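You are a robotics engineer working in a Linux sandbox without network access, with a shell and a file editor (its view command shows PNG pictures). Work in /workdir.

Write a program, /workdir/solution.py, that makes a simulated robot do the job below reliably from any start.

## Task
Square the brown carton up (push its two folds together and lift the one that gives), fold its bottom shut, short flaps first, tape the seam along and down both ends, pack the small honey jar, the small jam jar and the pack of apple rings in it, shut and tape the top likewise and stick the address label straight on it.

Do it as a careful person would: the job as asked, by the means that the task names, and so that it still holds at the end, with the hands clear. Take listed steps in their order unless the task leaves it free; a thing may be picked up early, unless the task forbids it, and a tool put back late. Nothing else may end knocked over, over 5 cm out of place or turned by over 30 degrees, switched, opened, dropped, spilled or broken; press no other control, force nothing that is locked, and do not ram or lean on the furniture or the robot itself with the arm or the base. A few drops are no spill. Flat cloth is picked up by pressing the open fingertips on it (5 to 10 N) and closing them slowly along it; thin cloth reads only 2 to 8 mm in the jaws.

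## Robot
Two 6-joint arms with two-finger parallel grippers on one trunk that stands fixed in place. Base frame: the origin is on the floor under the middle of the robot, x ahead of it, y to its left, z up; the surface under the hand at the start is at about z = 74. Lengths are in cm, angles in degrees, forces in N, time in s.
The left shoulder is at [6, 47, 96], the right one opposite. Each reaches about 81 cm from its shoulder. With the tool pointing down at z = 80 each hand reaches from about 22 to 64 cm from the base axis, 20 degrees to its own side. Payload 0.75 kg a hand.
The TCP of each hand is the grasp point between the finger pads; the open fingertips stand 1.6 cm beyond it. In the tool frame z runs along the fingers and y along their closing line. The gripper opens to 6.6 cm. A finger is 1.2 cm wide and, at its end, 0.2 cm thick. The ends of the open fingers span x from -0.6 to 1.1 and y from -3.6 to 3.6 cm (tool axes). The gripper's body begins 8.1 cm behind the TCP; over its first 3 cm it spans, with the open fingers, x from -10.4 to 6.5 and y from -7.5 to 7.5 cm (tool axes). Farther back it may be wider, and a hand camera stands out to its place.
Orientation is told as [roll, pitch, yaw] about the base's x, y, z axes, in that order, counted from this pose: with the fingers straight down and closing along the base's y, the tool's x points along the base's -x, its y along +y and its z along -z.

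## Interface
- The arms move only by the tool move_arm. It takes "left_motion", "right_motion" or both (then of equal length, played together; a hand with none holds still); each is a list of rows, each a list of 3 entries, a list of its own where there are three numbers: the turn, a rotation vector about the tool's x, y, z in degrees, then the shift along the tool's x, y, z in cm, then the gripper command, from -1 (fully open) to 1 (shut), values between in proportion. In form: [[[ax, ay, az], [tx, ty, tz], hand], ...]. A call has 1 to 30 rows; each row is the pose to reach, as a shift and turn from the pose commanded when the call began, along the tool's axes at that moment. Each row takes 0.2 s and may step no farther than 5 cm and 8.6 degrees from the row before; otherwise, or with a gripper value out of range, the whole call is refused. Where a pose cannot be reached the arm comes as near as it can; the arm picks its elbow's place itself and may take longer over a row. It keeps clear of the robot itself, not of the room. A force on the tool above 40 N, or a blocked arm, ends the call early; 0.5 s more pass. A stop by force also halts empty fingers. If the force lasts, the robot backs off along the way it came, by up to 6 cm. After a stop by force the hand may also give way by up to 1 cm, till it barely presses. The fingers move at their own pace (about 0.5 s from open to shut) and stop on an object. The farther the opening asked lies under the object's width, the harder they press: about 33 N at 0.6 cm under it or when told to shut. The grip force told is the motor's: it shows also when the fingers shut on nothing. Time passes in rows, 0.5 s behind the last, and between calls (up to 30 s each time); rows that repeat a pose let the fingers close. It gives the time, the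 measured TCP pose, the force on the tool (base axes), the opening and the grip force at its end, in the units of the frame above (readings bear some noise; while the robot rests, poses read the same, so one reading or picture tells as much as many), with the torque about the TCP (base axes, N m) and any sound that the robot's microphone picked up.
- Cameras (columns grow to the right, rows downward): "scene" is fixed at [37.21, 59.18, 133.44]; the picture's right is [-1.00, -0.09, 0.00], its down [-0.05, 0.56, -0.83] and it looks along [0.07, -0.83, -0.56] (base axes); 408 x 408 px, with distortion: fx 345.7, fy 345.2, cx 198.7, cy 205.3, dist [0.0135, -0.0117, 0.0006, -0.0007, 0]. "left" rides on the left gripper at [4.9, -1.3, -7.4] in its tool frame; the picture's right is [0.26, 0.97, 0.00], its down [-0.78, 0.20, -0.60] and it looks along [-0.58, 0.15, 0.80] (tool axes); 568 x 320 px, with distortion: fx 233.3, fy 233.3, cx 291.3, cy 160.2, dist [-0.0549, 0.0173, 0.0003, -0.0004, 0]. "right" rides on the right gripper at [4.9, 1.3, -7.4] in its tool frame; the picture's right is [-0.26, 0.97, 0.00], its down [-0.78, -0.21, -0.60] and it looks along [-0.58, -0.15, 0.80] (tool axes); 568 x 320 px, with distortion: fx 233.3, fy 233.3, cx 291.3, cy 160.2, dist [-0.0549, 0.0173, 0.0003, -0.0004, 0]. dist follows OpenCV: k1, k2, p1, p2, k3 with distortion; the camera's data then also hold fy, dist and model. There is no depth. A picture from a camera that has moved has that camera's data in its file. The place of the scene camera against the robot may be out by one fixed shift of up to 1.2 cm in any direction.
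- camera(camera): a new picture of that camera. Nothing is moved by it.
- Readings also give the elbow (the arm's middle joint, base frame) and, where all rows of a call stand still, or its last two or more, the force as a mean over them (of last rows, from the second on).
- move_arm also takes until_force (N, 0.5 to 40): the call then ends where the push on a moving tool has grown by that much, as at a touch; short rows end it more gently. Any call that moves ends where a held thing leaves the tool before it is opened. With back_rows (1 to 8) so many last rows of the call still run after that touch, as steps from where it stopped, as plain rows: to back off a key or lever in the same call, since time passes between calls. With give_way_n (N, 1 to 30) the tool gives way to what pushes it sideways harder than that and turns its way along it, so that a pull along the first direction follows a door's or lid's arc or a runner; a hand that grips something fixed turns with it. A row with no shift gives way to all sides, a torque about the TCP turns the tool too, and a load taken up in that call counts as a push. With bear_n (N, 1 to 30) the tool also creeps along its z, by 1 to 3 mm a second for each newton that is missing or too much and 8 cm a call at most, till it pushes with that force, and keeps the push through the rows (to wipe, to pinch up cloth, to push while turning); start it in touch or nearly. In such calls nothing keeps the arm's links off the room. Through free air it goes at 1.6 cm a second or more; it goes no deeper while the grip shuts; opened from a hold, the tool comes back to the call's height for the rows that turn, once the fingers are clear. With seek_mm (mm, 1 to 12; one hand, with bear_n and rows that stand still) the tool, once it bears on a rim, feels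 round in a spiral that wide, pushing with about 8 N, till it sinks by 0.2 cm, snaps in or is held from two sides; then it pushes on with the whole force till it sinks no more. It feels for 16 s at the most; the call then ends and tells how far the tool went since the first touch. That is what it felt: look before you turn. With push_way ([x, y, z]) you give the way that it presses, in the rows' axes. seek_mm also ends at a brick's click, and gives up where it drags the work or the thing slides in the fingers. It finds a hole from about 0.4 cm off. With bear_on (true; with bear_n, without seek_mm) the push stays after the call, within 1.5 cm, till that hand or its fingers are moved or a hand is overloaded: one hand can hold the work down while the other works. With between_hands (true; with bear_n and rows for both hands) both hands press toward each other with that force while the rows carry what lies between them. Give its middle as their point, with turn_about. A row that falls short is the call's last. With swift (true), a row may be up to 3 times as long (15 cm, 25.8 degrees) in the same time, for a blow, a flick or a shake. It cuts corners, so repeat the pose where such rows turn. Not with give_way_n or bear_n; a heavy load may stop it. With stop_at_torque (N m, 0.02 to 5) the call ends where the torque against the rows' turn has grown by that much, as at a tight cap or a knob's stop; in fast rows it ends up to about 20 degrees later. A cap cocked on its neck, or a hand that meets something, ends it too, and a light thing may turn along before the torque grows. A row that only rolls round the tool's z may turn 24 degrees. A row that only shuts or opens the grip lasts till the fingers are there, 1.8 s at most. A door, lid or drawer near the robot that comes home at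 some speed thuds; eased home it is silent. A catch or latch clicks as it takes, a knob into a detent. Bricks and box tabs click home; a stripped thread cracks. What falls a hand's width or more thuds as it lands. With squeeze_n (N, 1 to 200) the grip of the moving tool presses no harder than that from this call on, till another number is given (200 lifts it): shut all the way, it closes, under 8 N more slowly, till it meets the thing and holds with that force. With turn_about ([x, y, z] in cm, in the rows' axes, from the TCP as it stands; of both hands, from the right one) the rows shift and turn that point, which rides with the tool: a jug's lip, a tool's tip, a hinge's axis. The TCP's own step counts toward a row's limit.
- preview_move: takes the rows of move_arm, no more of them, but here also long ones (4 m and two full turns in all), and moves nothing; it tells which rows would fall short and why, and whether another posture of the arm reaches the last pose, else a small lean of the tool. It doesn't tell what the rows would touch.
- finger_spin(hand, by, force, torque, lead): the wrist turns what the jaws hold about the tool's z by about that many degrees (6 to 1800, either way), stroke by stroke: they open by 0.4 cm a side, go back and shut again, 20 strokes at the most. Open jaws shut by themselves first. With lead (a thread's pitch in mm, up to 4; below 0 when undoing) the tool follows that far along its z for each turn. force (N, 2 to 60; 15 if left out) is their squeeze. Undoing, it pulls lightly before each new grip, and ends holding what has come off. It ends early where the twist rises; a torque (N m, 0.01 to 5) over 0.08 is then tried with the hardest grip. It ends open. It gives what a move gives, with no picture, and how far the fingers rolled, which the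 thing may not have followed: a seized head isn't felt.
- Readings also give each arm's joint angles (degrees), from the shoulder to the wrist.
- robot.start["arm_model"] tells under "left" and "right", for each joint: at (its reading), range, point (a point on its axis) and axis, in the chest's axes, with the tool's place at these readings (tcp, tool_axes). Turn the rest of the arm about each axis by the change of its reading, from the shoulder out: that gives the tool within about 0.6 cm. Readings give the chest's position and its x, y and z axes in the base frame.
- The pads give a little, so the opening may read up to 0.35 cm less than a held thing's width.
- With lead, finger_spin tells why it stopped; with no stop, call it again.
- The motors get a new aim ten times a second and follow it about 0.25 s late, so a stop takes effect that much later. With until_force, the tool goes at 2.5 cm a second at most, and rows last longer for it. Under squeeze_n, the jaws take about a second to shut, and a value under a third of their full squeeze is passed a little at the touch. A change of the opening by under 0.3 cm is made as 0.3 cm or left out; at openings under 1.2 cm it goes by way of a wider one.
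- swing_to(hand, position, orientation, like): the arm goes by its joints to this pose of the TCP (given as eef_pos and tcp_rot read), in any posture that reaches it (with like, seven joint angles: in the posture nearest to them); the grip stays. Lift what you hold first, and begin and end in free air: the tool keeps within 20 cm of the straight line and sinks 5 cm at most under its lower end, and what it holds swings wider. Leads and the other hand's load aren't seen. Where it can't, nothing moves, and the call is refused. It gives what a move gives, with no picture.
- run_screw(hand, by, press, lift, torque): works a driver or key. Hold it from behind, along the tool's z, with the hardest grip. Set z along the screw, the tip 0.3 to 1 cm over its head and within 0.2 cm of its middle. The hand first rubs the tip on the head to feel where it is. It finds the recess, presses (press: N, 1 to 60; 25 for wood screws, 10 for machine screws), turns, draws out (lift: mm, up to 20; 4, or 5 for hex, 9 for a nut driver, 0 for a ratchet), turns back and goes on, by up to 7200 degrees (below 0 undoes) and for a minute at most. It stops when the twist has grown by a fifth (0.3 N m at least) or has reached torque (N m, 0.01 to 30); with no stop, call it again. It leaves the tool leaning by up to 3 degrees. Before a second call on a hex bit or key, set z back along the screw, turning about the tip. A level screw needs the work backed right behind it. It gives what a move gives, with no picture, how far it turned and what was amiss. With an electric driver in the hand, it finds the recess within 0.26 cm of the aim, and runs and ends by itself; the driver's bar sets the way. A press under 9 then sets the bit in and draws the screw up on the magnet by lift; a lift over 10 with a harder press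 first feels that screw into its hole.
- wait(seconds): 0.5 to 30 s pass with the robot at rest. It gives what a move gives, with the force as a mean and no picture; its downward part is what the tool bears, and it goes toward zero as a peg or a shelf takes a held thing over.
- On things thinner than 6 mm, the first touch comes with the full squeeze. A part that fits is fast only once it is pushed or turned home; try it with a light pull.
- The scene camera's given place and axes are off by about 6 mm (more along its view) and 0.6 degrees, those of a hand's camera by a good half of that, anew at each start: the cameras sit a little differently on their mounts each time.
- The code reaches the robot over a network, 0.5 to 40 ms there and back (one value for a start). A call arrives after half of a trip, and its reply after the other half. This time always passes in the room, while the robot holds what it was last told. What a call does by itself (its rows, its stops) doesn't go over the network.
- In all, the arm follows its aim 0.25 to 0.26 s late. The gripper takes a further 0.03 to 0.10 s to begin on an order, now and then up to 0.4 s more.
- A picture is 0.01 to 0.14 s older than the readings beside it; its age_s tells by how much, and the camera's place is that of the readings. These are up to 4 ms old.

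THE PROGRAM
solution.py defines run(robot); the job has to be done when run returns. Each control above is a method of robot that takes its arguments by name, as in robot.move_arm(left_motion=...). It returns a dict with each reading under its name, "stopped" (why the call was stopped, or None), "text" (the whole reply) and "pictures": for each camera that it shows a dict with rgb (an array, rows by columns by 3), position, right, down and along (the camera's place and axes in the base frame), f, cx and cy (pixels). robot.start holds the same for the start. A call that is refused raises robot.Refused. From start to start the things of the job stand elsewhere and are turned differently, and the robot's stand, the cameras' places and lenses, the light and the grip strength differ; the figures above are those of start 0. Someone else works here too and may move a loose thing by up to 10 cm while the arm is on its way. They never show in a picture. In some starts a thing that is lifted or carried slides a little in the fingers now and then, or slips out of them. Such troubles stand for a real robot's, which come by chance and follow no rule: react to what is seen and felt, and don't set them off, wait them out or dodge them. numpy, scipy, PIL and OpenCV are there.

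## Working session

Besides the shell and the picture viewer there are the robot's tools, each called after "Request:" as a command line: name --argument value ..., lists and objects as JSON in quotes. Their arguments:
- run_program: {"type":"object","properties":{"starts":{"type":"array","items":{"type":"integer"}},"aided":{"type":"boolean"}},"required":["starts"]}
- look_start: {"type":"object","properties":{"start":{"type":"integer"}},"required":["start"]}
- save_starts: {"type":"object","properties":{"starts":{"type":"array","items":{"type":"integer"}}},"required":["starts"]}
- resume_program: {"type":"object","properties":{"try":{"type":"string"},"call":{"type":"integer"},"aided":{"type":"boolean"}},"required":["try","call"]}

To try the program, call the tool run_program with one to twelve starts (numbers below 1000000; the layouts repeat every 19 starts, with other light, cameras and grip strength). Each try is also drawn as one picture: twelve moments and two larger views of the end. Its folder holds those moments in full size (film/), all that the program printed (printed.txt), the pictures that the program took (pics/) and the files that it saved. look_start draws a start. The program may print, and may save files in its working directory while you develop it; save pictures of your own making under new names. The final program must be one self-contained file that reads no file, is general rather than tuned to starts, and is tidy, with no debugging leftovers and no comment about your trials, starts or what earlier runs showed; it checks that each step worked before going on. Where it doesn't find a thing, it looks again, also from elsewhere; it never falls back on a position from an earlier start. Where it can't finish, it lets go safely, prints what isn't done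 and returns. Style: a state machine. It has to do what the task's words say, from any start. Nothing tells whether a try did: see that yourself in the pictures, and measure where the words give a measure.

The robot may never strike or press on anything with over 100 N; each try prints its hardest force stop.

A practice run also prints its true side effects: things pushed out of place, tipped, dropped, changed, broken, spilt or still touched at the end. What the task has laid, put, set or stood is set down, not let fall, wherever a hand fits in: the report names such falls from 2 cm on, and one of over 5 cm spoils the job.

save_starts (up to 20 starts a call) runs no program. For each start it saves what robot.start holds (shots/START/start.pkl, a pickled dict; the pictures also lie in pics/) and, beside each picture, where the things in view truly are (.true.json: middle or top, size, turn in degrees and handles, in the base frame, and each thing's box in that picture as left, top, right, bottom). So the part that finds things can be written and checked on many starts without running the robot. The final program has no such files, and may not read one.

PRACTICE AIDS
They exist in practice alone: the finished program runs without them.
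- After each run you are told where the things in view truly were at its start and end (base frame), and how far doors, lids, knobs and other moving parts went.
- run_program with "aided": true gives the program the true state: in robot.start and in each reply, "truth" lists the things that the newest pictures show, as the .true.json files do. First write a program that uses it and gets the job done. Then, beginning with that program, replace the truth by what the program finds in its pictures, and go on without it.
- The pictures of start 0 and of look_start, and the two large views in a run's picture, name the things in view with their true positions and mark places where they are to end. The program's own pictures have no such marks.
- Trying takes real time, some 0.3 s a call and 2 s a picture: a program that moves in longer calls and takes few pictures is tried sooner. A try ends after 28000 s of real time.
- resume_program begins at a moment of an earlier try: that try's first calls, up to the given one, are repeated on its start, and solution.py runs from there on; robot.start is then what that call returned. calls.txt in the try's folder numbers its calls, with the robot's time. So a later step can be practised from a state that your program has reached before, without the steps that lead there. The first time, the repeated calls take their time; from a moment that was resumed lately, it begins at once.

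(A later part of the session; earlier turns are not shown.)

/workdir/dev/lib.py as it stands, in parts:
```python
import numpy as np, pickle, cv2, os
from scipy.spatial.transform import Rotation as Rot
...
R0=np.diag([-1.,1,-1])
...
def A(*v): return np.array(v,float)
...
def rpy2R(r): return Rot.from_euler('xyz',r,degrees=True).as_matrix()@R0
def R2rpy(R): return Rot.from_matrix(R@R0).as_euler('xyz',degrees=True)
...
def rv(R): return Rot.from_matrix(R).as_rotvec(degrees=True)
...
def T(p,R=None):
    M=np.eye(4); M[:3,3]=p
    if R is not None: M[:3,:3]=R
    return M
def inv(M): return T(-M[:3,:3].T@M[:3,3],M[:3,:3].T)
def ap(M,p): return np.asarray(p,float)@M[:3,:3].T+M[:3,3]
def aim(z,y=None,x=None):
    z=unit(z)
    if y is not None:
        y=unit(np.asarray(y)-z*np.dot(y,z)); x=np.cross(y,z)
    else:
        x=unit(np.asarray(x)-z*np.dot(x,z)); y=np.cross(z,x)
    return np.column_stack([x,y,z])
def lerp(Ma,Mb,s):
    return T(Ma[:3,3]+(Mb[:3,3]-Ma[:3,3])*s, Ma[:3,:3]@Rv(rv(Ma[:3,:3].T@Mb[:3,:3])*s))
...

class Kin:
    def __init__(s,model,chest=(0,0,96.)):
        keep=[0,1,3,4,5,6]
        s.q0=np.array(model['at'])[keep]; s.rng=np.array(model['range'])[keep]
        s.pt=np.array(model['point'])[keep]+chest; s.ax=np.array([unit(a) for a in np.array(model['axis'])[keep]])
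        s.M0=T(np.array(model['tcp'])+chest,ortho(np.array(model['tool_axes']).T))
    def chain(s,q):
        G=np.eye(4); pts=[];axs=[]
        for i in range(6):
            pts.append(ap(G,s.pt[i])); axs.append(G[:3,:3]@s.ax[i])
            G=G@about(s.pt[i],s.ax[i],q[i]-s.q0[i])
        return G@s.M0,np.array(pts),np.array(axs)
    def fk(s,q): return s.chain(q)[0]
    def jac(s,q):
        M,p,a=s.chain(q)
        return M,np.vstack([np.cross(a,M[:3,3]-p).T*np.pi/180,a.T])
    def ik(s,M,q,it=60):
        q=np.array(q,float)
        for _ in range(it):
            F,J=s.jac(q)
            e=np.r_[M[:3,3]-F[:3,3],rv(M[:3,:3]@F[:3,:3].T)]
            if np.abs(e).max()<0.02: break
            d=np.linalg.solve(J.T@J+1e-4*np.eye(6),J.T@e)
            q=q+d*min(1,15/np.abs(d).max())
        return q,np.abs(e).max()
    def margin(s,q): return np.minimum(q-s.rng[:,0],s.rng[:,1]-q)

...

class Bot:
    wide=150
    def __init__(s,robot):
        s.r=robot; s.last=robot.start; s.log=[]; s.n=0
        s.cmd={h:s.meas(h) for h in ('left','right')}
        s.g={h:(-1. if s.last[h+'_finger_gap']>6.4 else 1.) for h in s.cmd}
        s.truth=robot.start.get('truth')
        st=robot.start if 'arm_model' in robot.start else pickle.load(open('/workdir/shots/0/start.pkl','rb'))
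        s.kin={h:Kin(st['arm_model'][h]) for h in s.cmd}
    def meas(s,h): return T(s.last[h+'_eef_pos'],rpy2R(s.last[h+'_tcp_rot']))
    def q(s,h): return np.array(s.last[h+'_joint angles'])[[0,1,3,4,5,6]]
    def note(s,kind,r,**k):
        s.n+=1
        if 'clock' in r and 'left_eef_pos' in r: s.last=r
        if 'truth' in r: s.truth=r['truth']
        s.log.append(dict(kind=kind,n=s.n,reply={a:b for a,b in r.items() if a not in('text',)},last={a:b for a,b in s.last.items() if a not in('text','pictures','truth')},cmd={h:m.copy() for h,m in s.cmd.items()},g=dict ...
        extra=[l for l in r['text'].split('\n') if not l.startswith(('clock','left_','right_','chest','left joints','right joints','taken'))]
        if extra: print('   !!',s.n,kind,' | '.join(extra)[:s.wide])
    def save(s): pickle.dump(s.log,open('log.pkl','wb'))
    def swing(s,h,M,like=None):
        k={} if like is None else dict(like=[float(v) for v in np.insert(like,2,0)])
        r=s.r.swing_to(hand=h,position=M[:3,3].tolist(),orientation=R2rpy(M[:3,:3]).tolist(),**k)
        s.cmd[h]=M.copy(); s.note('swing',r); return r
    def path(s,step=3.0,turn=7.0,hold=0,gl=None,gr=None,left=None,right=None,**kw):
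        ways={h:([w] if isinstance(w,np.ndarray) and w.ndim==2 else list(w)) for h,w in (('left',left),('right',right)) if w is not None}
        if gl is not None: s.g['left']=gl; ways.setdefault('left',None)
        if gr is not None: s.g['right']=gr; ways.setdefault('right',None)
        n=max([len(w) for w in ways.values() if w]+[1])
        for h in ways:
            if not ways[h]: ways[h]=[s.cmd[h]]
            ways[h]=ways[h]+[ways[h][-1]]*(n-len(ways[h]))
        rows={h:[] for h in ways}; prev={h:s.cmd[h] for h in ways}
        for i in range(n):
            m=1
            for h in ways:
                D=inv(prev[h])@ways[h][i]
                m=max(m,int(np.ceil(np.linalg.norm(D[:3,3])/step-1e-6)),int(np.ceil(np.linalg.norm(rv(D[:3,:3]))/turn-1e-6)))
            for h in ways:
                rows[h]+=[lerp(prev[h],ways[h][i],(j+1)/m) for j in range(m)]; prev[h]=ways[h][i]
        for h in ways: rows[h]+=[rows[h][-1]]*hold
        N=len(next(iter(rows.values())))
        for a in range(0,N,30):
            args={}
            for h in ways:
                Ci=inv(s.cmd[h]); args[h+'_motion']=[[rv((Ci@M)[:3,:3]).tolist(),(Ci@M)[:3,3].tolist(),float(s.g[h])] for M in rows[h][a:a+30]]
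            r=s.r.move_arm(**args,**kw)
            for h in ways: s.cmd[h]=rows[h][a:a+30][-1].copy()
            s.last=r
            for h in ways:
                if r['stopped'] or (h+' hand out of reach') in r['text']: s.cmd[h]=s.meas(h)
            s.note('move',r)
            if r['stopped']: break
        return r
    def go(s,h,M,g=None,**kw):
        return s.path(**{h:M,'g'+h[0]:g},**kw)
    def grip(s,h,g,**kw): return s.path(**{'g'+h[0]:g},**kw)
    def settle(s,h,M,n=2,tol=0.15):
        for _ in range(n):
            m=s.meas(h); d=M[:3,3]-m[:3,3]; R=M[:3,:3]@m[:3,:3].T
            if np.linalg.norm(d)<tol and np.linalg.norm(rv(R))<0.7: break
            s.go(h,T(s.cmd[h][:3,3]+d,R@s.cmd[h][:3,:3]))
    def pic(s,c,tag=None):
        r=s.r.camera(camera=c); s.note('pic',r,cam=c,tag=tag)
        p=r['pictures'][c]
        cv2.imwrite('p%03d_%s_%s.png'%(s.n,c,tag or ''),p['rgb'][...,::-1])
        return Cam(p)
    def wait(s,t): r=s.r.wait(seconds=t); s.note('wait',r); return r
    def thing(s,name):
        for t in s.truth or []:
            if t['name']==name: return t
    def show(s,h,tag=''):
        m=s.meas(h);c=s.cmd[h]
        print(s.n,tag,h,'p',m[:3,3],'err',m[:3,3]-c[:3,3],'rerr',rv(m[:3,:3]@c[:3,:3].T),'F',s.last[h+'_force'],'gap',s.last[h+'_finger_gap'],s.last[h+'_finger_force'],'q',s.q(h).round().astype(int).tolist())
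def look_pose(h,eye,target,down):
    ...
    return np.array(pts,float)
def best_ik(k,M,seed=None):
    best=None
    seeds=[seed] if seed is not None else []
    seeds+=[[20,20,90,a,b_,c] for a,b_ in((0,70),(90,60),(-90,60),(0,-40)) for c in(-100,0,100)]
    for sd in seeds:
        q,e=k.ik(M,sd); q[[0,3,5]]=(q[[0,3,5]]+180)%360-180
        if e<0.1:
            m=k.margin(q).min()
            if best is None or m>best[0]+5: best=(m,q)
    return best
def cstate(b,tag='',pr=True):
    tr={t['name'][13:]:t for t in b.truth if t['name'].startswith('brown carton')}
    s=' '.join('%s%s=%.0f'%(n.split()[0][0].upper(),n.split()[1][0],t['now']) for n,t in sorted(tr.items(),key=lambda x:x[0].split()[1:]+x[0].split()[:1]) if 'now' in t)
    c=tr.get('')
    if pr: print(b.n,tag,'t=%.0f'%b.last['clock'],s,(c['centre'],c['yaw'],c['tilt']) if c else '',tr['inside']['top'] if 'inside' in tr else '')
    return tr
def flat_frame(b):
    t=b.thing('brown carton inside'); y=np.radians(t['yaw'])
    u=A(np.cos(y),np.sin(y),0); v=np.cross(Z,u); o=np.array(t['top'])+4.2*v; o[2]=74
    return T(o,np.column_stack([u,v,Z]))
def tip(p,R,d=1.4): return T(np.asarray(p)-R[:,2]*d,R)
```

```bash
cd /workdir; cat > dev/sysid.py <<'E'
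import sys; sys.path.insert(0,'/workdir/dev')
from lib import *
log=pickle.load(open(f'runs/011_start18/log.pkl','rb'))
S=pickle.load(open(f'shots/18/start.pkl','rb'))
for h in('left','right'):
    k=Kin(S['arm_model'][h]); rows=[];prev=None;G=[]
    for e in log[1:72]:
        l=e['last']; q=np.array(l[h+'_joint angles'])[[0,1,3,4,5,6]]
        M=T(l[h+'_eef_pos'],rpy2R(l[h+'_tcp_rot']))
        qm,_=k.ik(M,q); qc,er=k.ik(e['cmd'][h],q)
        F,p,a=k.chain(qm)
        _,J=k.jac(qm); J=J.copy(); J[:3]*=180/np.pi/100
        tau=J.T@np.r_[l[h+'_force'],l[h+'_wrist_torque']]
        # lever arms of elbow, wrist, tool point for each joint
        g=np.array([[np.cross(a[j],P-p[j])[2]/100 for P in (p[2],p[4],ap(F,[0,0,-11]),ap(F,[-10,0,-11]))] for j in range(6)])
        if prev is not None: rows.append(np.r_[qc-qm,qm-prev,tau,qm]); G.append(g)
        prev=qm
    r=np.array(rows);G=np.array(G)
    for j in range(6):
        e,d,t=r[:,j],r[:,6+j],r[:,12+j]; s=np.sign(d)
        cols={0:[],1:[0,1,2],2:[1,2],3:[2,3],4:[2,3],5:[3]}[j]
        Xm=np.column_stack([np.ones(len(e)),s]+[G[:,j,c] for c in cols]+([s*G[:,j,2]] if j in(1,2,3,4) else []))
        c=np.linalg.lstsq(Xm,e,rcond=None)[0]
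        print(h,j,'up %.2f+-%.2f dn %.2f+-%.2f'%(e[s>0].mean(),e[s>0].std(),e[s<0].mean(),e[s<0].std()),'coef',c,'res %.2f'%np.std(e-Xm@c),'| tau up %.2f+-%.2f dn %.2f+-%.2f'%(t[s>0].mean(),t[s>0].std(),t[s<0].mean(),t[s<0].std()))
print()
k=Kin(S['arm_model']['left'])
for e in log[76:]:
    l=e['last'];h='left'; q=np.array(l[h+'_joint angles'])[[0,1,3,4,5,6]]
    M=T(l[h+'_eef_pos'],rpy2R(l[h+'_tcp_rot']))
    qm,_=k.ik(M,q); qc,er=k.ik(e['cmd'][h],q); _,J=k.jac(qm); J=J.copy(); J[:3]*=180/np.pi/100
    if not e['reply']['stopped']: print(e['n'],M[:3,3],qc-qm,J.T@np.r_[l[h+'_force'],l[h+'_wrist_torque']])
E
python3 dev/sysid.py
```

```text
left 0 up 0.15+-0.11 dn -0.18+-0.12 coef [-0.02  0.16] res 0.11 | tau up -0.02+-0.84 dn -0.12+-0.95
left 1 up -0.19+-0.27 dn -1.84+-0.42 coef [ 0.32  0.49 -0.72  2.65  1.16 -1.07] res 0.29 | tau up 0.11+-1.31 dn 0.68+-1.14
left 2 up 0.17+-0.39 dn -0.98+-0.55 coef [-1.51  1.26 -4.76  0.62  2.3 ] res 0.46 | tau up -1.93+-0.95 dn 2.28+-1.10
left 3 up 0.45+-0.28 dn -0.23+-0.21 coef [-0.01  0.29  4.1   0.3   0.6 ] res 0.20 | tau up -0.02+-0.47 dn -0.09+-0.39
left 4 up 0.34+-0.33 dn -0.33+-0.28 coef [-0.    0.31  1.95 -1.19 -0.4 ] res 0.30 | tau up -0.18+-1.94 dn 0.45+-1.48
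left 5 up 0.21+-0.28 dn -0.28+-0.25 coef [-0.02  0.23  1.32] res 0.26 | tau up -0.01+-0.03 dn 0.01+-0.03
right 0 up 0.18+-0.18 dn -0.14+-0.14 coef [0.02 0.16] res 0.16 | tau up 0.10+-0.82 dn 0.27+-0.85
right 1 up -0.02+-0.20 dn -2.04+-0.24 coef [-0.59  0.62  2.59 -1.71  2.31 -1.23] res 0.14 | tau up -0.53+-0.63 dn 1.09+-0.77
right 2 up 0.17+-0.26 dn -0.72+-0.25 coef [ 0.34  0.36  1.87  0.37 -0.25] res 0.25 | tau up -1.43+-0.78 dn 1.52+-0.66
right 3 up 0.05+-0.15 dn -0.55+-0.25 coef [-0.08  0.13  2.86  0.52 -3.45] res 0.18 | tau up -0.01+-0.32 dn 0.06+-0.42
right 4 up 0.25+-0.18 dn -0.38+-0.24 coef [-0.01  0.28  1.58  0.6  -0.97] res 0.19 | tau up -0.25+-1.12 dn -0.04+-1.32
right 5 up 0.29+-0.29 dn -0.12+-0.29 coef [0.08 0.2  0.16] res 0.29 | tau up -0.02+-0.04 dn 0.02+-0.03

77 [45.01 39.97 76.76] [-0.02 -0.45  0.2  -0.05  0.05  0.22] [ 0.41 -1.42 -1.32  0.12 -0.2   0.  ]
78 [44.98 40.01 75.78] [ 0.02 -0.34  0.04 -0.03  0.2   0.24] [ 0.43 -1.88 -1.73  0.15 -0.33  0.01]
79 [45.   40.03 75.57] [ 0.03  0.88 -0.11  0.03 -0.67  0.21] [-0.09 -8.09 -2.07  0.04  1.5   0.05]
80 [45.01 40.03 75.56] [ 0.04  1.58 -0.11  0.03 -1.38  0.22] [-0.13 -9.91 -0.7  -0.03  2.99 -0.01]
86 [45.09 40.14 75.55] [ 0.27  2.45 -0.4  -0.19 -1.51  0.71] [-0.37 -8.78  1.82 -0.24  4.22 -0.11]
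87 [45.07 40.13 75.57] [ 0.27  0.96 -0.27 -0.21 -0.26  0.73] [-0.37 -4.07  1.59 -0.28  2.16 -0.14]
88 [44.89 40.15 75.63] [ 0.29 -0.41 -0.27 -0.34  0.61  0.76] [-0.07  0.55  0.16 -0.19 -0.24 -0.12]
```

```bash
cd /workdir; python3 - <<'E'
s=open('dev/lib.py').read()
a=s.index('class Kin:'); b=s.index('CAMT={}')
s=s[:a]+'''def rx(a): c,s=np.cos(np.radians(a)),np.sin(np.radians(a)); return np.array([[1,0,0],[0,c,-s],[0,s,c]])
def ry(a): c,s=np.cos(np.radians(a)),np.sin(np.radians(a)); return np.array([[c,0,s],[0,1,0],[-s,0,c]])
def rz(a): c,s=np.cos(np.radians(a)),np.sin(np.radians(a)); return np.array([[c,-s,0],[s,c,0],[0,0,1]])
def wrap(a): return (a+180)%360-180
RT=ry(-90)@R0
class Kin:
    L1,L2,L3,BEND=30.585,30.0,19.972,11.31
    rng=np.array([[-175,175],[-104,70],[2,178],[-175,175],[-105,126],[-175,175.]])
    def __init__(s,h):
        s.sh=A(6,47 if h=='left' else -47,96); s.sg=A(-1,1,1,-1,1,-1) if h=='left' else np.ones(6)
    def chain(s,q):
        R1=rz(q[0]); el=s.sh+R1@ry(q[1]+s.BEND)@Z*s.L1; R3=R1@ry(q[1]+q[2]-90); wr=el+R3[:,0]*s.L2
        R4=R3@rx(q[3]); R5=R4@ry(q[4]); R=R5@rx(q[5])@RT
        return T(wr+R[:,2]*s.L3,R),np.array([s.sh,s.sh,el,wr,wr,wr]),np.array([Z,R1[:,1],R1[:,1],R3[:,0],R4[:,1],R5[:,0]])
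    def fk(s,q): return s.chain(q)[0]
    def jac(s,q,at=None):
        M,p,a=s.chain(q)
        return np.vstack([np.cross(a,(M[:3,3] if at is None else at)-p).T/100,a.T])
    def ik(s,M,near=None):
        d=M[:3,3]-M[:3,2]*s.L3-s.sh; D=np.linalg.norm(d)
        if D>s.L1+s.L2-.02: return None
        q1=np.degrees(np.arctan2(d[1],d[0])); dip=np.degrees(np.arctan2(np.hypot(d[0],d[1]),d[2]))
        a=np.degrees(np.arccos((s.L1**2+D*D-s.L2**2)/(2*s.L1*D))); c=np.degrees(np.arccos((s.L2**2+D*D-s.L1**2)/(2*s.L2*D)))
        q2=dip-a-s.BEND; q3=dip+c-q2
        W=(rz(q1)@ry(q2+q3-90)).T@M[:3,:3]@RT.T
        q5=np.degrees(np.arccos(np.clip(W[0,0],-1,1))); q4=np.degrees(np.arctan2(W[1,0],-W[2,0])); q6=np.degrees(np.arctan2(W[0,1],W[0,2]))
        q=A(q1,q2,q3,q4,q5,q6)
        if near is None: return q
        opts=[q,A(q1,q2,q3,q4+180,-q5,q6+180)]
        opts=[near+wrap(o-near) for o in opts]
        return min(opts,key=lambda o:np.abs(o-near).sum())
    def margin(s,q):
        if q is None: return -99
        m=np.minimum(q-s.rng[:,0],s.rng[:,1]-q); m[2]=min(m[2],q[2]-22)
        return m.min()
MID=A(0,-1.03,-.33,0,0,0); PLAY=A(.17,1.0,.45,.28,.3,.22); STIFF=A(.75,4.6,4.0,.5,2.2,.15)

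'''+s[b:]
a=s.index('class Bot:'); b=s.index('    def pic(s')
s=s[:a]+'''class Bot:
    wide=150
    def __init__(s,robot,state=None):
        s.r=robot; s.last=robot.start; s.log=[]; s.n=0; s.truth=robot.start.get('truth')
        s.kin={h:Kin(h) for h in ('left','right')}
        if state:
            run,n=state; e=[e for e in pickle.load(open(glob.glob('/workdir/runs/%s*/log.pkl'%run)[0],'rb')) if e['n']==n][0]
            s.last=e['last']; s.cmd=e['cmd']; s.g=e['g']; s.goal=e['goal']; s.load=e['load']; s.dir=e['dir']; s.n=n; s.mem=e.get('mem',{}); s.truth=s.truth or e['reply'].get('truth')
        else:
            s.cmd={h:s.meas(h) for h in s.kin}; s.goal=dict(s.cmd); s.g={h:-1. for h in s.cmd}; s.load={h:np.zeros(6) for h in s.cmd}; s.dir={h:np.zeros(6) for h in s.cmd}; s.mem={}
    def meas(s,h): return T(s.last[h+'_eef_pos'],rpy2R(s.last[h+'_tcp_rot']))
    def q(s,h):
        q=np.array(s.last[h+'_joint angles'])[[0,1,3,4,5,6]]*s.kin[h].sg
        f=s.kin[h].ik(s.meas(h),q)
        return q if f is None or abs(f-q).max()>1 else f
    def note(s,kind,r,**k):
        s.n+=1
        if 'clock' in r and 'left_eef_pos' in r: s.last=r
        if 'truth' in r: s.truth=r['truth']
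        s.log.append(copy.deepcopy(dict(kind=kind,n=s.n,reply={a:b for a,b in r.items() if a not in('text',)},last={a:b for a,b in s.last.items() if a not in('text','pictures','truth')},cmd=s.cmd,g=s.g,goal=s.goal,load=s.load,dir=s.dir,mem=s.mem,**k)))
        extra=[l for l in r['text'].split('\\n') if not l.startswith(('clock','left_','right_','chest','left joints','right joints','taken','stops so far'))]
        if extra: print('   !!',s.n,kind,' | '.join(extra)[:s.wide])
    def save(s): pickle.dump(s.log,open('log.pkl','wb'))
    def swing(s,h,M,like=None):
        k={} if like is None else dict(like=[float(v) for v in np.insert(like*s.kin[h].sg,2,0)])
        r=s.r.swing_to(hand=h,position=M[:3,3].tolist(),orientation=R2rpy(M[:3,:3]).tolist(),**k)
        s.cmd[h]=M.copy(); s.goal[h]=M.copy(); s.note('swing',r); return r
    def sync(s):
        for h in s.cmd: s.swing(h,s.meas(h))
    def path(s,step=2.5,turn=6.0,hold=0,gl=None,gr=None,left=None,right=None,fl=None,fr=None,**kw):
        """left/right: wanted actual poses. fl/fr: wrench (or list per waypoint) the tool shall exert (N, Nm), base axes"""
        ways={h:([w] if isinstance(w,np.ndarray) and w.ndim==2 else list(w)) for h,w in (('left',left),('right',right)) if w is not None}
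        for h,g,f in(('left',gl,fl),('right',gr,fr)):
            if g is not None: s.g[h]=g
            if g is not None or f is not None: ways.setdefault(h,None)
        n=max([len(w) for w in ways.values() if w]+[1]); loads={}
        for h in ways:
            if not ways[h]: ways[h]=[s.goal[h]]
            ways[h]=ways[h]+[ways[h][-1]]*(n-len(ways[h]))
            f={'left':fl,'right':fr}[h]
            f=np.atleast_2d(s.load[h] if f is None else np.array(f,float))
            if f.shape[1]==1: f=np.zeros((1,3))
            f=np.pad(f,((0,0),(0,6-f.shape[1]))); loads[h]=list(f)+[f[-1]]*(n-len(f))
        want={h:[] for h in ways}; prev={h:(s.goal[h],s.load[h]) for h in ways}
        for i in range(n):
            m=1
            for h in ways:
                D=inv(prev[h][0])@ways[h][i]
                m=max(m,int(np.ceil(np.linalg.norm(D[:3,3])/step-1e-6)),int(np.ceil(np.linalg.norm(rv(D[:3,:3]))/turn-1e-6)),int(np.ceil(np.linalg.norm(loads[h][i]-prev[h][1])/2)))
            for h in ways:
                want[h]+=[(lerp(prev[h][0],ways[h][i],(j+1)/m),prev[h][1]+(loads[h][i]-prev[h][1])*(j+1)/m) for j in range(m)]; prev[h]=(ways[h][i],loads[h][i])
        rows={}
        for h in ways:
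            k=s.kin[h]; q=s.q(h); rows[h]=[]; d=s.dir[h].copy()
            for M,f in want[h]:
                qn=k.ik(M,q)
                if qn is None or k.margin(qn)<-15 or (qn<k.rng[:,0]).any() or (qn>k.rng[:,1]).any(): raise RuntimeError('unreachable %s %s %s'%(h,M[:3,3],qn))
                mv=np.abs(qn-q)>.06; d=np.where(mv,np.sign(qn-q),d); q=np.where(mv,qn,q)
                qc=qn+MID+PLAY*d+k.jac(qn).T@f/STIFF
                rows[h].append(k.fk(np.clip(qc,k.rng[:,0]+.1,k.rng[:,1]-.1)))
            s.dir[h]=d; s.goal[h],s.load[h]=want[h][-1]
        out={h:[] for h in ways}; prev={h:s.cmd[h] for h in ways}
        for i in range(len(next(iter(rows.values())))):
            m=1
            for h in ways:
                D=inv(prev[h])@rows[h][i]; m=max(m,int(np.ceil(np.linalg.norm(D[:3,3])/4.9)),int(np.ceil(np.linalg.norm(rv(D[:3,:3]))/8.4)))
            for h in ways: out[h]+=[lerp(prev[h],rows[h][i],(j+1)/m) for j in range(m)]; prev[h]=rows[h][i]
        rows=out
        for h in ways: rows[h]+=[rows[h][-1]]*hold
        N=len(next(iter(rows.values())))
        for a in range(0,N,30):
            args={}
            for h in ways:
                Ci=inv(s.cmd[h]); args[h+'_motion']=[[rv((Ci@M)[:3,:3]).tolist(),(Ci@M)[:3,3].tolist(),float(s.g[h])] for M in rows[h][a:a+30]]
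            r=s.r.move_arm(**args,**kw)
            for h in ways: s.cmd[h]=rows[h][a:a+30][-1].copy()
            s.last=r
            for h in ways:
                if r['stopped'] or (h+' hand out of reach') in r['text']: s.cmd[h]=s.meas(h); s.goal[h]=s.meas(h); s.load[h]=np.zeros(6)
            s.note('move',r)
            if r['stopped']: break
        return r
    def go(s,h,M=None,g=None,f=None,**kw):
        return s.path(**{h:M,'g'+h[0]:g,'f'+h[0]:f},**kw)
    def grip(s,h,g,**kw): return s.path(**{'g'+h[0]:g},**kw)
'''+s[b:]
s=s.replace("import numpy as np, pickle, cv2, os","import numpy as np, pickle, cv2, os, glob, copy")
s=s.replace("m=s.meas(h);c=s.cmd[h]","m=s.meas(h);c=s.goal[h]")
s=s.replace("""print(s.n,tag,h,'p',m[:3,3],'err',m[:3,3]-c[:3,3],'rerr',rv(m[:3,:3]@c[:3,:3].T),'F',s.last[h+'_force'],'gap',s.last[h+'_finger_gap'],s.last[h+'_finger_force'],'q',s.q(h).round().astype(int).tolist())""",
"""f=lambda v,d=1:','.join('%.*f'%(d,x) for x in v)
        print(s.n,tag,h[0].upper(),'p',f(m[:3,3]),'e',f(m[:3,3]-c[:3,3]),'r',f(rv(m[:3,:3]@c[:3,:3].T),0),'F',f(s.last[h+'_force'],0),'g%.1f'%s.last[h+'_finger_gap'],'q',f(s.q(h),0))""")
a=s.index('def best_ik'); b=s.index('def cstate')
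s=s[:a]+s[b:]
open('dev/lib.py','w').write(s)
E
python3 - <<'E'
import sys; sys.path.insert(0,'/workdir/dev')
from lib import *
log=pickle.load(open('runs/011_start18/log.pkl','rb'))
for h in('left','right'):
    k=Kin(h); E=[]
    for e in log:
        l=e['last']; q=np.array(l[h+'_joint angles'])[[0,1,3,4,5,6]]*k.sg
        E.append(k.ik(T(l[h+'_eef_pos'],rpy2R(l[h+'_tcp_rot'])),q)-q)
    print(np.mean(E,0),np.std(E,0), np.abs(k.fk(q)[:3,3]-l[h+'_eef_pos']))
E
cat > solution.py <<'E'
import sys; sys.path.insert(0,'/workdir/dev')
from lib import *
def run(robot):
    b=Bot(robot)
    try: main(b)
    finally: b.save()
def main(b):
    b.sync()
    C=flat_frame(b); u,v=C[:3,0],C[:3,1]
    def RL(a): return aim(-Z*np.cos(np.radians(a))+u*np.sin(np.radians(a)),x=-u)
    def RR(a): return aim(-Z*np.cos(np.radians(a))-u*np.sin(np.radians(a)),x=u)
    L=lambda x,z,a: tip(ap(C,[x,0,z]),RL(a),1.6); R=lambda x,z,a: tip(ap(C,[x,0,z]),RR(a),1.6)
    both=lambda t='':(b.show('left',t),b.show('right',t),cstate(b,t))
    b.path(left=[L(-12,10,5),L(-12,2,5)],right=[R(25.5,10,10),R(25.5,2,10)]); both()
    b.path(left=L(-12,-.4,5),right=R(25.5,-.4,10),step=.6); both()
    zl=b.meas('left')[2,3]-L(0,0,5)[2,3]+.1; zr=b.meas('right')[2,3]-R(0,0,10)[2,3]+.1; print(zl,zr)
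    b.path(left=L(-12,zl,5),right=R(25.5,zr,10)); both()
    b.path(left=L(-10.6,zl,5),right=R(24.6,zr,10),step=.5); both()
    F=4
    b.path(fl=u*F,fr=-u*F,hold=2); both('sq')
    for th in (5,10,20,35,50,65,80,90):
        c,s_=np.cos(np.radians(th)),np.sin(np.radians(th))
        a=np.interp(th,[0,30,90],[5,10,47])
        b.path(left=L(-10.6+7*(1-c),zl,a),right=R(24.6-7*(1-c),zr+14*s_-np.interp(th,[0,20],[0,1]),10),step=.7,turn=3); both(th)
        if th in(20,65,90): b.pic('scene')
    b.wait(3)
    b.path(right=R(27,15,15),fr=0,fl=0); cstate(b,'rel'); b.pic('scene')
    b.wait(10); cstate(b,'10s')
E
```

```text
[-0.01 -0.09  0.09  0.03 -0.02 -0.07] [0.04 0.05 0.06 0.09 0.06 0.09] [0.02 0.01 0.01]
[-0.   -0.08  0.09  0.   -0.03  0.04] [0.03 0.04 0.06 0.07 0.05 0.06] [0.01 0.01 0.02]
```

Request:
run_program --starts '[18]' --aided true

```text
start 18: the program ran to its end; ended at 37 s after 22 calls; force stops 3, the hardest at 58 N; side effects: none; picture: runs/012_start18/film.png
truly, at the start (base frame, cm): brown carton middle [45.4, -8.2, 74.2], turned -89.0 degrees; small honey jar middle [47.6, 20.8, 78.2], turned -74.0 degrees; brown carton inside top [41.2, -8.2, 81.3], turned -89.0 degrees; small jam jar middle [40.6, 18.8, 78.2], turned -74.0 degrees; pack of apple rings middle [33.5, 16.8, 78.3], turned -74.0 degrees; address label middle [57.8, 16.5, 81.5], turned -90.0 degrees; brown carton left bottom flap middle [37.3, -5.2, 74.8], turned to 0.0 degrees (shut 90.0, open 0.0); brown carton front bottom flap middle [37.0, -8.3, 74.2], turned to 0.0 degrees (shut 90.0, open 0.0); brown carton back bottom flap middle [37.1, -22.2, 75.1], turned to 0.0 degrees (shut 90.0, open 0.0); brown carton left wall middle [45.3, -5.2,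 74.8], turned to 2.0 degrees (shut 90.0, open 0.0); brown carton right bottom flap middle [37.5, -25.3, 74.4], turned to -0.0 degrees (shut 90.0, open 0.0); brown carton back wall middle [45.5, -22.2, 75.1], turned to 178.0 degrees (shut 90.0, open 0.0); farm goods board middle [40.6, 18.8, 74.4], turned -74.0 degrees; brown carton right wall middle [45.5, -25.2, 74.4], turned to 2.0 degrees (shut 90.0, open 0.0); brown carton left top flap middle [53.3, -5.1, 74.8], turned to 0.0 degrees (shut 90.0, open 0.0); brown carton front top flap middle [53.8, -8.1, 74.2], turned to 0.0 degrees (shut 90.0, open 0.0)
truly, at the end (base frame, cm): brown carton middle [47.9, -11.0, 74.2], turned -91.0 degrees; small honey jar middle [47.6, 20.8, 78.2], turned -74.0 degrees; brown carton inside top [43.7, -10.9, 81.4], turned -91.0 degrees; small jam jar middle [40.6, 18.8, 78.2], turned -74.0 degrees; pack of apple rings middle [33.5, 16.8, 78.3], turned -74.0 degrees; address label middle [57.8, 16.5, 81.5], turned -90.0 degrees; brown carton left wall middle [48.0, -8.0, 74.8], turned to 2.0 degrees (shut 90.0, open 0.0); brown carton left bottom flap middle [40.0, -7.9, 74.8], turned to 0.3 degrees (shut 90.0, open 0.0); brown carton left top flap middle [56.0, -8.2, 74.8], turned to 0.1 degrees (shut 90.0, open 0.0); brown carton front bottom flap middle [39.5, -10.9, 74.2], turned to 0.2 degrees (shut 90.0, open 0.0); brown carton front top flap middle [56.3, -11.2, 74.2], turned to 0.3 degrees (shut 90.0, open 0.0); red tape gun middle [46.2, -42.2, 76.9], turned -10.0 degrees; brown carton right wall middle [47.6, -28.0, 74.4], turned to 2.0 degrees (shut 90.0, open 0.0); brown carton back wall middle [47.7, -25.0, 75.1], turned to 178.0 degrees (shut 90.0, open 0.0);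 brown carton right bottom flap middle [39.6, -27.9, 74.4], turned to -0.1 degrees (shut 90.0, open 0.0); farm goods board middle [40.6, 18.8, 74.4], turned -74.0 degrees
truly, parts that move: brown carton left bottom flap turns from 90 (shut) to 0 (open) degrees: 0 at the start, 0 to 0.3 on the way, 0.3 at the end; brown carton front bottom flap turns from 90 (shut) to 0 (open) degrees: 0 at the start, 0 to 0.2 on the way, 0.2 at the end; brown carton back bottom flap turns from 90 (shut) to 0 (open) degrees: 0 at the start, 0 to 0 on the way, 0 at the end; brown carton left wall turns from 90 (shut) to 0 (open) degrees: 2 at the start, 2 to 2 on the way, 2 at the end; brown carton right bottom flap turns from 90 (shut) to 0 (open) degrees: -0 at the start, -0.1 to -0 on the way, -0.1 at the end; brown carton back wall turns from 90 (shut) to 0 (open) degrees: 178 at the start, 178 to 178 on the way, 178 at the end; brown carton right wall turns from 90 (shut) to 0 (open) degrees: 2 at the start, 2 to 2 on the way, 2 at the end; brown carton left top flap turns from 90 (shut) to 0 (open) degrees: 0 at the start, 0 to 0.1 on the way, 0.1 at the end
=12 Fb=0 Lb=0 Rb=-0 Bt=0 Lt=0 Rt=-0 Bw=178 Lw=2 Rw=2 ([45.1, -8.2, 74.6], -89.0, 3) [41.0, -7.9, 81.8]
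10 20 L p 45.0,2.6,75.8 e -0.2,0.3,-0.0 r 1,0,-1 F 10,4,7 g6.6 q -47,60,50,-6,65,46
10 20 R p 45.7,-32.6,79.5 e -0.1,-0.0,-0.2 r -0,1,-1 F 2,-11,-5 g6.6 q 15,28,105,13,46,-83
10 20 t=14 Fb=0 Lb=0 Rb=-0 Ft=0 Lt=0 Rt=-0 Bw=178 Lw=2 Rw=2 ([45.1, -8.2, 75.3], -89.0, 6) [41.0, -7.5, 82.4]
12 35 L p 45.1,2.4,75.8 e -0.1,0.9,0.0 r 2,1,-1 F 2,17,9 g6.6 q -46,59,53,-9,61,48
12 35 R p 46.0,-32.2,82.9 e 0.2,-0.5,-0.1 r -1,0,-2 F 2,-18,-1 g6.6 q 16,24,103,12,51,-81
12 35 t=15 Bb=0 Fb=0 Lb=0 Rb=-0 Bt=0 Ft=0 Lt=0 Bw=178 Lw=2 ([45.3, -8.4, 76.3], -89.0, 12) [41.2, -6.9, 83.4]
13 50 L p 45.7,2.1,76.0 e 0.5,1.6,0.2 r 2,1,-1 F 1,26,17 g6.6 q -44,56,60,-19,52,56
13 50 R p 46.3,-31.9,85.8 e 0.5,-1.4,0.1 r -1,-0,-2 F 0,-22,1 g6.6 q 17,22,101,10,55,-78
13 50 t=17 Bb=0 Fb=0 Lb=0 Rb=-0 Bt=0 Ft=0 Lt=0 Bw=178 Lw=2 ([45.7, -8.6, 77.2], -89.0, 17) [41.5, -6.6, 84.1]
   !! 14 move stopped in row 3 (left hand): the force on the tool passed its limit at 58 N (the readings are from after the stop); the commanded pose is now the mea
14 65 L p 45.8,1.6,76.0 e 0.0,0.0,0.0 r 0,0,0 F -2,2,4 g6.6 q -43,55,62,-22,49,58
14 65 R p 46.5,-32.3,86.3 e 0.0,0.0,0.0 r 0,0,0 F 0,-2,2 g6.6 q 16,21,100,10,56,-79
14 65 t=18 Bb=0 Fb=0 Lb=0 Rb=-0 Bt=0 Ft=0 Lt=0 Bw=178 Lw=2 ([45.8, -9.2, 77.4], -89.0, 18) [41.6, -7.1, 84.3]
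   !! 16 move stopped in row 9 (left hand): the force on the tool passed its limit at 46 N (the readings are from after the stop); the commanded pose is now the mea
16 80 L p 47.4,1.6,76.2 e 0.0,0.0,0.0 r 0,0,0 F 2,-1,2 g6.6 q -40,55,66,-39,42,75
16 80 R p 47.3,-31.5,89.3 e 0.0,0.0,0.0 r 0,0,0 F 3,-1,2 g6.6 q 18,19,97,8,60,-76
16 80 t=20 Fb=0 Lb=0 Rb=-0 Bt=0 Ft=0 Lt=0 Rt=-0 Bw=178 Lw=2 Rw=2 ([47.1, -9.1, 78.3], -90.0, 23) [42.7, -6.4, 84.9]
   !! 17 move stopped in row 8 (left hand): the force on the tool passed its limit at 50 N (the readings are from after the stop); the commanded pose is now the mea
17 90 L p 48.5,1.2,76.3 e 0.0,0.0,0.0 r 0,0,0 F -2,-0,3 g6.6 q -38,56,68,-51,39,86
17 90 R p 47.9,-31.9,90.0 e 0.0,0.0,0.0 r 0,0,0 F 3,-0,1 g6.6 q 17,19,95,6,61,-75
17 90 t=22 Fb=0 Lb=0 Rb=-0 Bt=0 Ft=0 Lt=0 Rt=-0 Bw=178 Lw=2 Rw=2 ([48.0, -9.8, 78.7], -90.0, 24) [43.5, -6.9, 85.1]
20 rel t=26 Fb=0 Lb=0 Rb=-0 Ft=0 Lt=0 Bw=178 Lw=2 Rw=2 ([47.9, -11.0, 74.2], -91.0, 0) [43.7, -10.9, 81.4]
22 10s t=37 Fb=0 Lb=0 Rb=-0 Ft=0 Lt=0 Bw=178 Lw=2 Rw=2 ([47.9, -11.0, 74.2], -91.0, 0) [43.7, -10.9, 81.4]
```

```bash
cd /workdir; sed -i 's/30.585,30.0,19.972,11.31/30.585,30.0,19.972,11.225/' dev/lib.py; head -21 runs/012_start18/printed.txt | cut -c1-130 | grep -v 't='; python3 - <<'E'
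import sys; sys.path.insert(0,'/workdir/dev')
from lib import *
log=pickle.load(open('runs/012_start18/log.pkl','rb'))
for h in('left','right'):
    k=Kin(h)
    for e in log[5:13]:
        if e['kind']!='move': continue
        l=e['last']; q=np.array(l[h+'_joint angles'])[[0,1,3,4,5,6]]*k.sg
        q=k.ik(T(l[h+'_eef_pos'],rpy2R(l[h+'_tcp_rot'])),q); qc=k.ik(e['cmd'][h],q)
        print(h,e['n'],qc-q,-k.jac(q).T@np.r_[l[h+'_force'],l[h+'_wrist_torque']],l[h+'_wrist_torque'])
E
```

```text
3  L p 44.9,4.0,77.1 e -0.3,-0.0,-0.5 r 0,1,-0 F 0,-1,2 g6.6 q -47,58,51,-4,68,44
3  R p 45.8,-34.0,77.5 e -0.1,-0.1,-0.1 r -0,0,-0 F 0,-0,3 g6.6 q 13,30,106,14,43,-88
4  L p 45.2,4.1,75.7 e -0.0,0.1,0.5 r 1,-0,-1 F 2,-2,18 g6.6 q -47,59,51,-3,66,44
4  R p 45.9,-33.8,75.8 e 0.1,0.1,0.6 r 0,-0,-0 F -7,-3,16 g6.4 q 14,33,106,15,40,-89
0.2360884830532143 0.3243075951804627
5  L p 45.1,4.1,75.8 e -0.1,0.1,-0.1 r 0,0,0 F 1,-2,-2 g6.6 q -47,59,52,-4,66,44
5  R p 46.1,-34.0,76.0 e 0.2,-0.1,0.1 r -0,-0,0 F -4,-1,-2 g6.6 q 13,33,106,15,41,-89
6  L p 45.2,2.9,75.7 e -0.0,0.3,-0.1 r 1,0,-0 F -11,14,5 g6.6 q -47,62,46,-3,69,43
6  R p 45.9,-33.1,75.9 e 0.1,-0.1,-0.0 r -0,-0,0 F -6,-2,2 g6.6 q 15,33,105,15,40,-88
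7 sq L p 45.1,2.7,75.7 e -0.1,0.1,-0.1 r 0,0,-1 F -10,27,6 g6.6 q -48,62,45,-3,69,44
7 sq R p 45.9,-32.8,75.9 e 0.0,0.2,-0.0 r -0,0,-1 F -4,-13,3 g6.6 q 15,33,105,15,40,-86
8 5 L p 45.0,2.6,75.7 e -0.3,0.0,-0.1 r 1,0,-2 F 14,-1,3 g6.6 q -48,62,46,-4,69,44
8 5 R p 45.5,-32.9,76.5 e -0.3,0.1,-0.4 r -0,0,-1 F 10,-7,-6 g6.6 q 15,32,106,15,41,-86
9 10 L p 45.0,2.6,75.8 e -0.3,0.0,-0.1 r 1,0,-2 F 12,1,5 g6.6 q -47,61,47,-4,67,45
9 10 R p 45.7,-32.8,77.5 e -0.1,0.1,-0.4 r -0,0,-1 F 3,-10,-5 g6.6 q 15,31,105,14,43,-85
left 6 [-0.17 -0.06 -0.85 -0.29 -0.19 -0.12] [-0.72 -0.47 -3.61 -0.25 -3.54 -0.07] [-0.02, 0.11, -0.08]
left 7 [-2.09 -0.41 -0.74 -1.5  -1.07 -0.87] [-5.93 -1.56 -5.72 -2.11 -5.2  -0.28] [0.04, 0.1, -0.29]
left 8 [-1.5  -2.62  0.73 -1.96 -1.76 -0.92] [-5.29  3.37  3.24 -1.94  1.4  -0.32] [0.57, 0.29, -0.35]
left 9 [-1.58 -2.43  0.37 -1.77 -1.54 -0.77] [-5.46  4.13  3.28 -1.99  1.1  -0.24] [0.57, 0.15, -0.26]
left 10 [-1.78 -1.91 -0.6  -1.86 -1.23 -0.84] [-5.87  4.18  2.47 -1.9   0.1  -0.3 ] [0.65, 0.56, -0.38]
left 12 [-2.13 -1.96 -0.15 -2.38 -2.59 -0.41] [-7.3   2.3  -1.47 -2.3  -2.75 -0.11] [0.81, 0.71, -0.26]
left 13 [-3.08 -1.51 -0.33 -2.81 -3.2  -0.11] [-10.26   5.24  -1.74  -2.71  -3.6   -0.11] [1.03, 1.14, -0.54]
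right 6 [ 0.24 -0.04 -0.79 -0.12 -0.01  0.26] [-0.23 -0.45 -2.28  0.05 -1.39 -0.03] [0.03, 0.21, 0.01]
right 7 [ 2.04 -0.2  -0.65  1.33  0.25 -1.37] [ 5.04 -0.12 -2.29  1.35 -0.64 -0.35] [-0.04, -0.28, -0.4]
right 8 [ 1.7  -2.41 -0.33  0.83  0.66 -0.97] [ 4.36 -1.02  1.89  0.97  1.92 -0.31] [-0.15, -0.09, -0.33]
right 9 [ 1.81 -2.58 -0.89  0.77  0.58 -0.81] [ 4.76 -1.97 -0.96  1.21  0.55 -0.42] [-0.07, -0.11, -0.44]
right 10 [ 2.21 -2.36 -0.77  1.15  0.06 -1.34] [ 5.08 -1.96 -1.25  1.34  0.42 -0.46] [0.02, -0.16, -0.49]
right 12 [ 2.69 -2.29 -0.52  1.8  -0.17 -1.56] [ 7.82 -1.03 -1.65  2.55 -0.14 -0.47] [-0.09, -0.05, -0.48]
right 13 [ 3.65 -2.01 -0.52  2.6  -0.39 -1.03] [ 9.47 -0.28 -2.06  3.45 -0.92 -0.37] [-0.15, 0.18, -0.35]
```

```bash
cd /workdir; sed -i 's/STIFF=A(.75,4.6,4.0,.5,2.2,.15)/STIFF=A(2.9,4.3,3.6,1.15,1.8,.38)/' dev/lib.py
cat > solution.py <<'E'
import sys; sys.path.insert(0,'/workdir/dev')
from lib import *
def run(robot):
    b=Bot(robot)
    try: main(b)
    finally: b.save()
def ang(b):
    t=cstate(b,pr=False)
    return [t[k]['now'] for k in('left wall','right wall') if k in t]+[180-t[k]['now'] for k in('back wall',) if k in t], t['inside']['top'] if 'inside' in t else ''
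def main(b):
    b.sync()
    for al,ar in((20,20),(32,32),(32,12),(12,32)):
        C=flat_frame(b); u,v=C[:3,0],C[:3,1]
        def RL(a): return aim(-Z*np.cos(np.radians(a))+u*np.sin(np.radians(a)),x=-u)
        def RR(a): return aim(-Z*np.cos(np.radians(a))-u*np.sin(np.radians(a)),x=u)
        L=lambda x,z,a=al: tip(ap(C,[x,0,z]),RL(a),1.6); R=lambda x,z,a=ar: tip(ap(C,[x,0,z]),RR(a),1.6)
        b.path(left=[L(-12,8),L(-12,2)],right=[R(25.5,8),R(25.5,2)])
        b.path(left=L(-12,-.1),right=R(25.5,-.1),step=.6)
        zl=b.meas('left')[2,3]-L(0,0)[2,3]+.05; zr=b.meas('right')[2,3]-R(0,0)[2,3]+.05; print(al,ar,zl,zr)
        b.path(left=L(-10.6,zl),right=R(24.6,zr),step=.5)
        for F in(5,10,15,20,25,30):
            b.path(fl=u*F,fr=-u*F,hold=2); print(F,ang(b),b.last['left_force'],b.last['right_force'])
            if ang(b)[0][0]>3: break
        b.pic('left');b.pic('right')
        b.path(fl=0,fr=0); b.path(left=L(-12,zl+.3),right=R(25.5,zr+.3)); print('rel',ang(b))
        if ang(b)[0][0]>3: break
E
```

```text
(no output)
```

Request:
run_program --starts '[0]' --aided true

```text
start 0: the program crashed; ended at 2 s after 2 calls; force stops 0; side effects: none; picture: runs/013_start0/film.png
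truly, at the start (base frame, cm): brown carton middle [49.7, -12.4, 74.2], turned -120.0 degrees; small honey jar middle [46.4, 12.6, 78.2], turned -84.0 degrees; brown carton inside top [46.1, -10.3, 81.3], turned -120.0 degrees; small jam jar middle [39.1, 11.8, 78.2], turned -84.0 degrees; pack of apple rings middle [31.8, 11.1, 78.3], turned -84.0 degrees; address label middle [58.0, 11.1, 81.5], turned -87.0 degrees; brown carton back bottom flap middle [35.5, -20.3, 75.1], turned to 0.0 degrees (shut 90.0, open 0.0); brown carton front bottom flap middle [42.5, -8.2, 74.2], turned to 0.0 degrees (shut 90.0, open 0.0); brown carton back wall middle [42.8, -24.5, 75.1], turned to 178.0 degrees (shut 90.0, open 0.0); brown carton left bottom flap middle [44.3, -5.8, 74.8], turned to 0.0 degrees (shut 90.0, open 0.0); farm goods board middle [39.1, 11.8, 74.4], turned -84.0 degrees; brown carton left wall middle [51.2, -9.8, 74.8], turned to 2.0 degrees (shut 90.0, open 0.0); brown carton back top flap middle [50.0, -28.7, 75.1], turned to 0.0 degrees (shut 90.0, open 0.0); brown carton front top flap middle [57.0, -16.6, 74.2], turned to 0.0 degrees (shut 90.0, open 0.0); brown carton left top flap middle [58.2, -13.8, 74.8], turned to 0.0 degrees (shut 90.0, open 0.0)
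truly, at the end (base frame, cm): brown carton middle [49.7, -12.4, 74.2], turned -120.0 degrees; small honey jar middle [46.4, 12.6, 78.2], turned -84.0 degrees; brown carton inside top [46.1, -10.3, 81.3], turned -120.0 degrees; small jam jar middle [39.1, 11.8, 78.2], turned -84.0 degrees; pack of apple rings middle [31.8, 11.1, 78.3], turned -84.0 degrees; address label middle [58.0, 11.1, 81.5], turned -87.0 degrees; brown carton back bottom flap middle [35.5, -20.3, 75.1], turned to 0.0 degrees (shut 90.0, open 0.0); brown carton front bottom flap middle [42.5, -8.2, 74.2], turned to 0.0 degrees (shut 90.0, open 0.0); brown carton back wall middle [42.8, -24.5, 75.1], turned to 178.0 degrees (shut 90.0, open 0.0); brown carton left bottom flap middle [44.3, -5.8, 74.8], turned to 0.0 degrees (shut 90.0, open 0.0); farm goods board middle [39.1, 11.8, 74.4], turned -84.0 degrees; brown carton left wall middle [51.2, -9.8, 74.8], turned to 2.0 degrees (shut 90.0, open 0.0); brown carton back top flap middle [50.0, -28.7, 75.1], turned to 0.0 degrees (shut 90.0, open 0.0); brown carton front top flap middle [57.0, -16.6, 74.2], turned to 0.0 degrees (shut 90.0, open 0.0); brown carton left top flap middle [58.2, -13.8, 74.8], turned to 0.0 degrees (shut 90.0, open 0.0)
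truly, parts that move: brown carton back bottom flap turns from 90 (shut) to 0 (open) degrees: 0 at the start, 0 to 0 on the way, 0 at the end; brown carton front bottom flap turns from 90 (shut) to 0 (open) degrees: 0 at the start, 0 to 0 on the way, 0 at the end; brown carton back wall turns from 90 (shut) to 0 (open) degrees: 178 at the start, 178 to 178 on the way, 178 at the end; brown carton left bottom flap turns from 90 (shut) to 0 (open) degrees: 0 at the start, 0 to 0 on the way, 0 at the end; brown carton left wall turns from 90 (shut) to 0 (open) degrees: 2 at the start, 2 to 2 on the way, 2 at the end; brown carton back top flap turns from 90 (shut) to 0 (open) degrees: 0 at the start, 0 to 0 on the way, 0 at the end; brown carton front top flap turns from 90 (shut) to 0 (open) degrees: 0 at the start, 0 to 0 on the way, 0 at the end; brown carton left top flap turns from 90 (shut) to 0 (open) degrees: 0 at the start, 0 to 0 on the way, 0 at the end
Traceback (most recent call last):
  File "solution.py", line 5, in run
    try: main(b)
         ~~~~^^^
  File "solution.py", line 17, in main
    b.path(left=[L(-12,8),L(-12,2)],right=[R(25.5,8),R(25.5,2)])
    ~~~~~~^^^^^^^^^^^^^^^^^^^^^^^^^^^^^^^^^^^^^^^^^^^^^^^^^^^^^^
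  File "/workdir/dev/lib.py", line 148, in path
    if qn is None or k.margin(qn)<-15 or (qn<k.rng[:,0]).any() or (qn>k.rng[:,1]).any(): raise RuntimeError('unreachable %s %s %s'%(h,M[:3,3],qn))
                                                                                         ^^^^^^^^^^^^^^^^^^^^^^^^^^^^^^^^^^^^^^^^^^^^^^^^^^^^^^^^^
RuntimeError: unreachable left [49.    1.64 89.47] None
```

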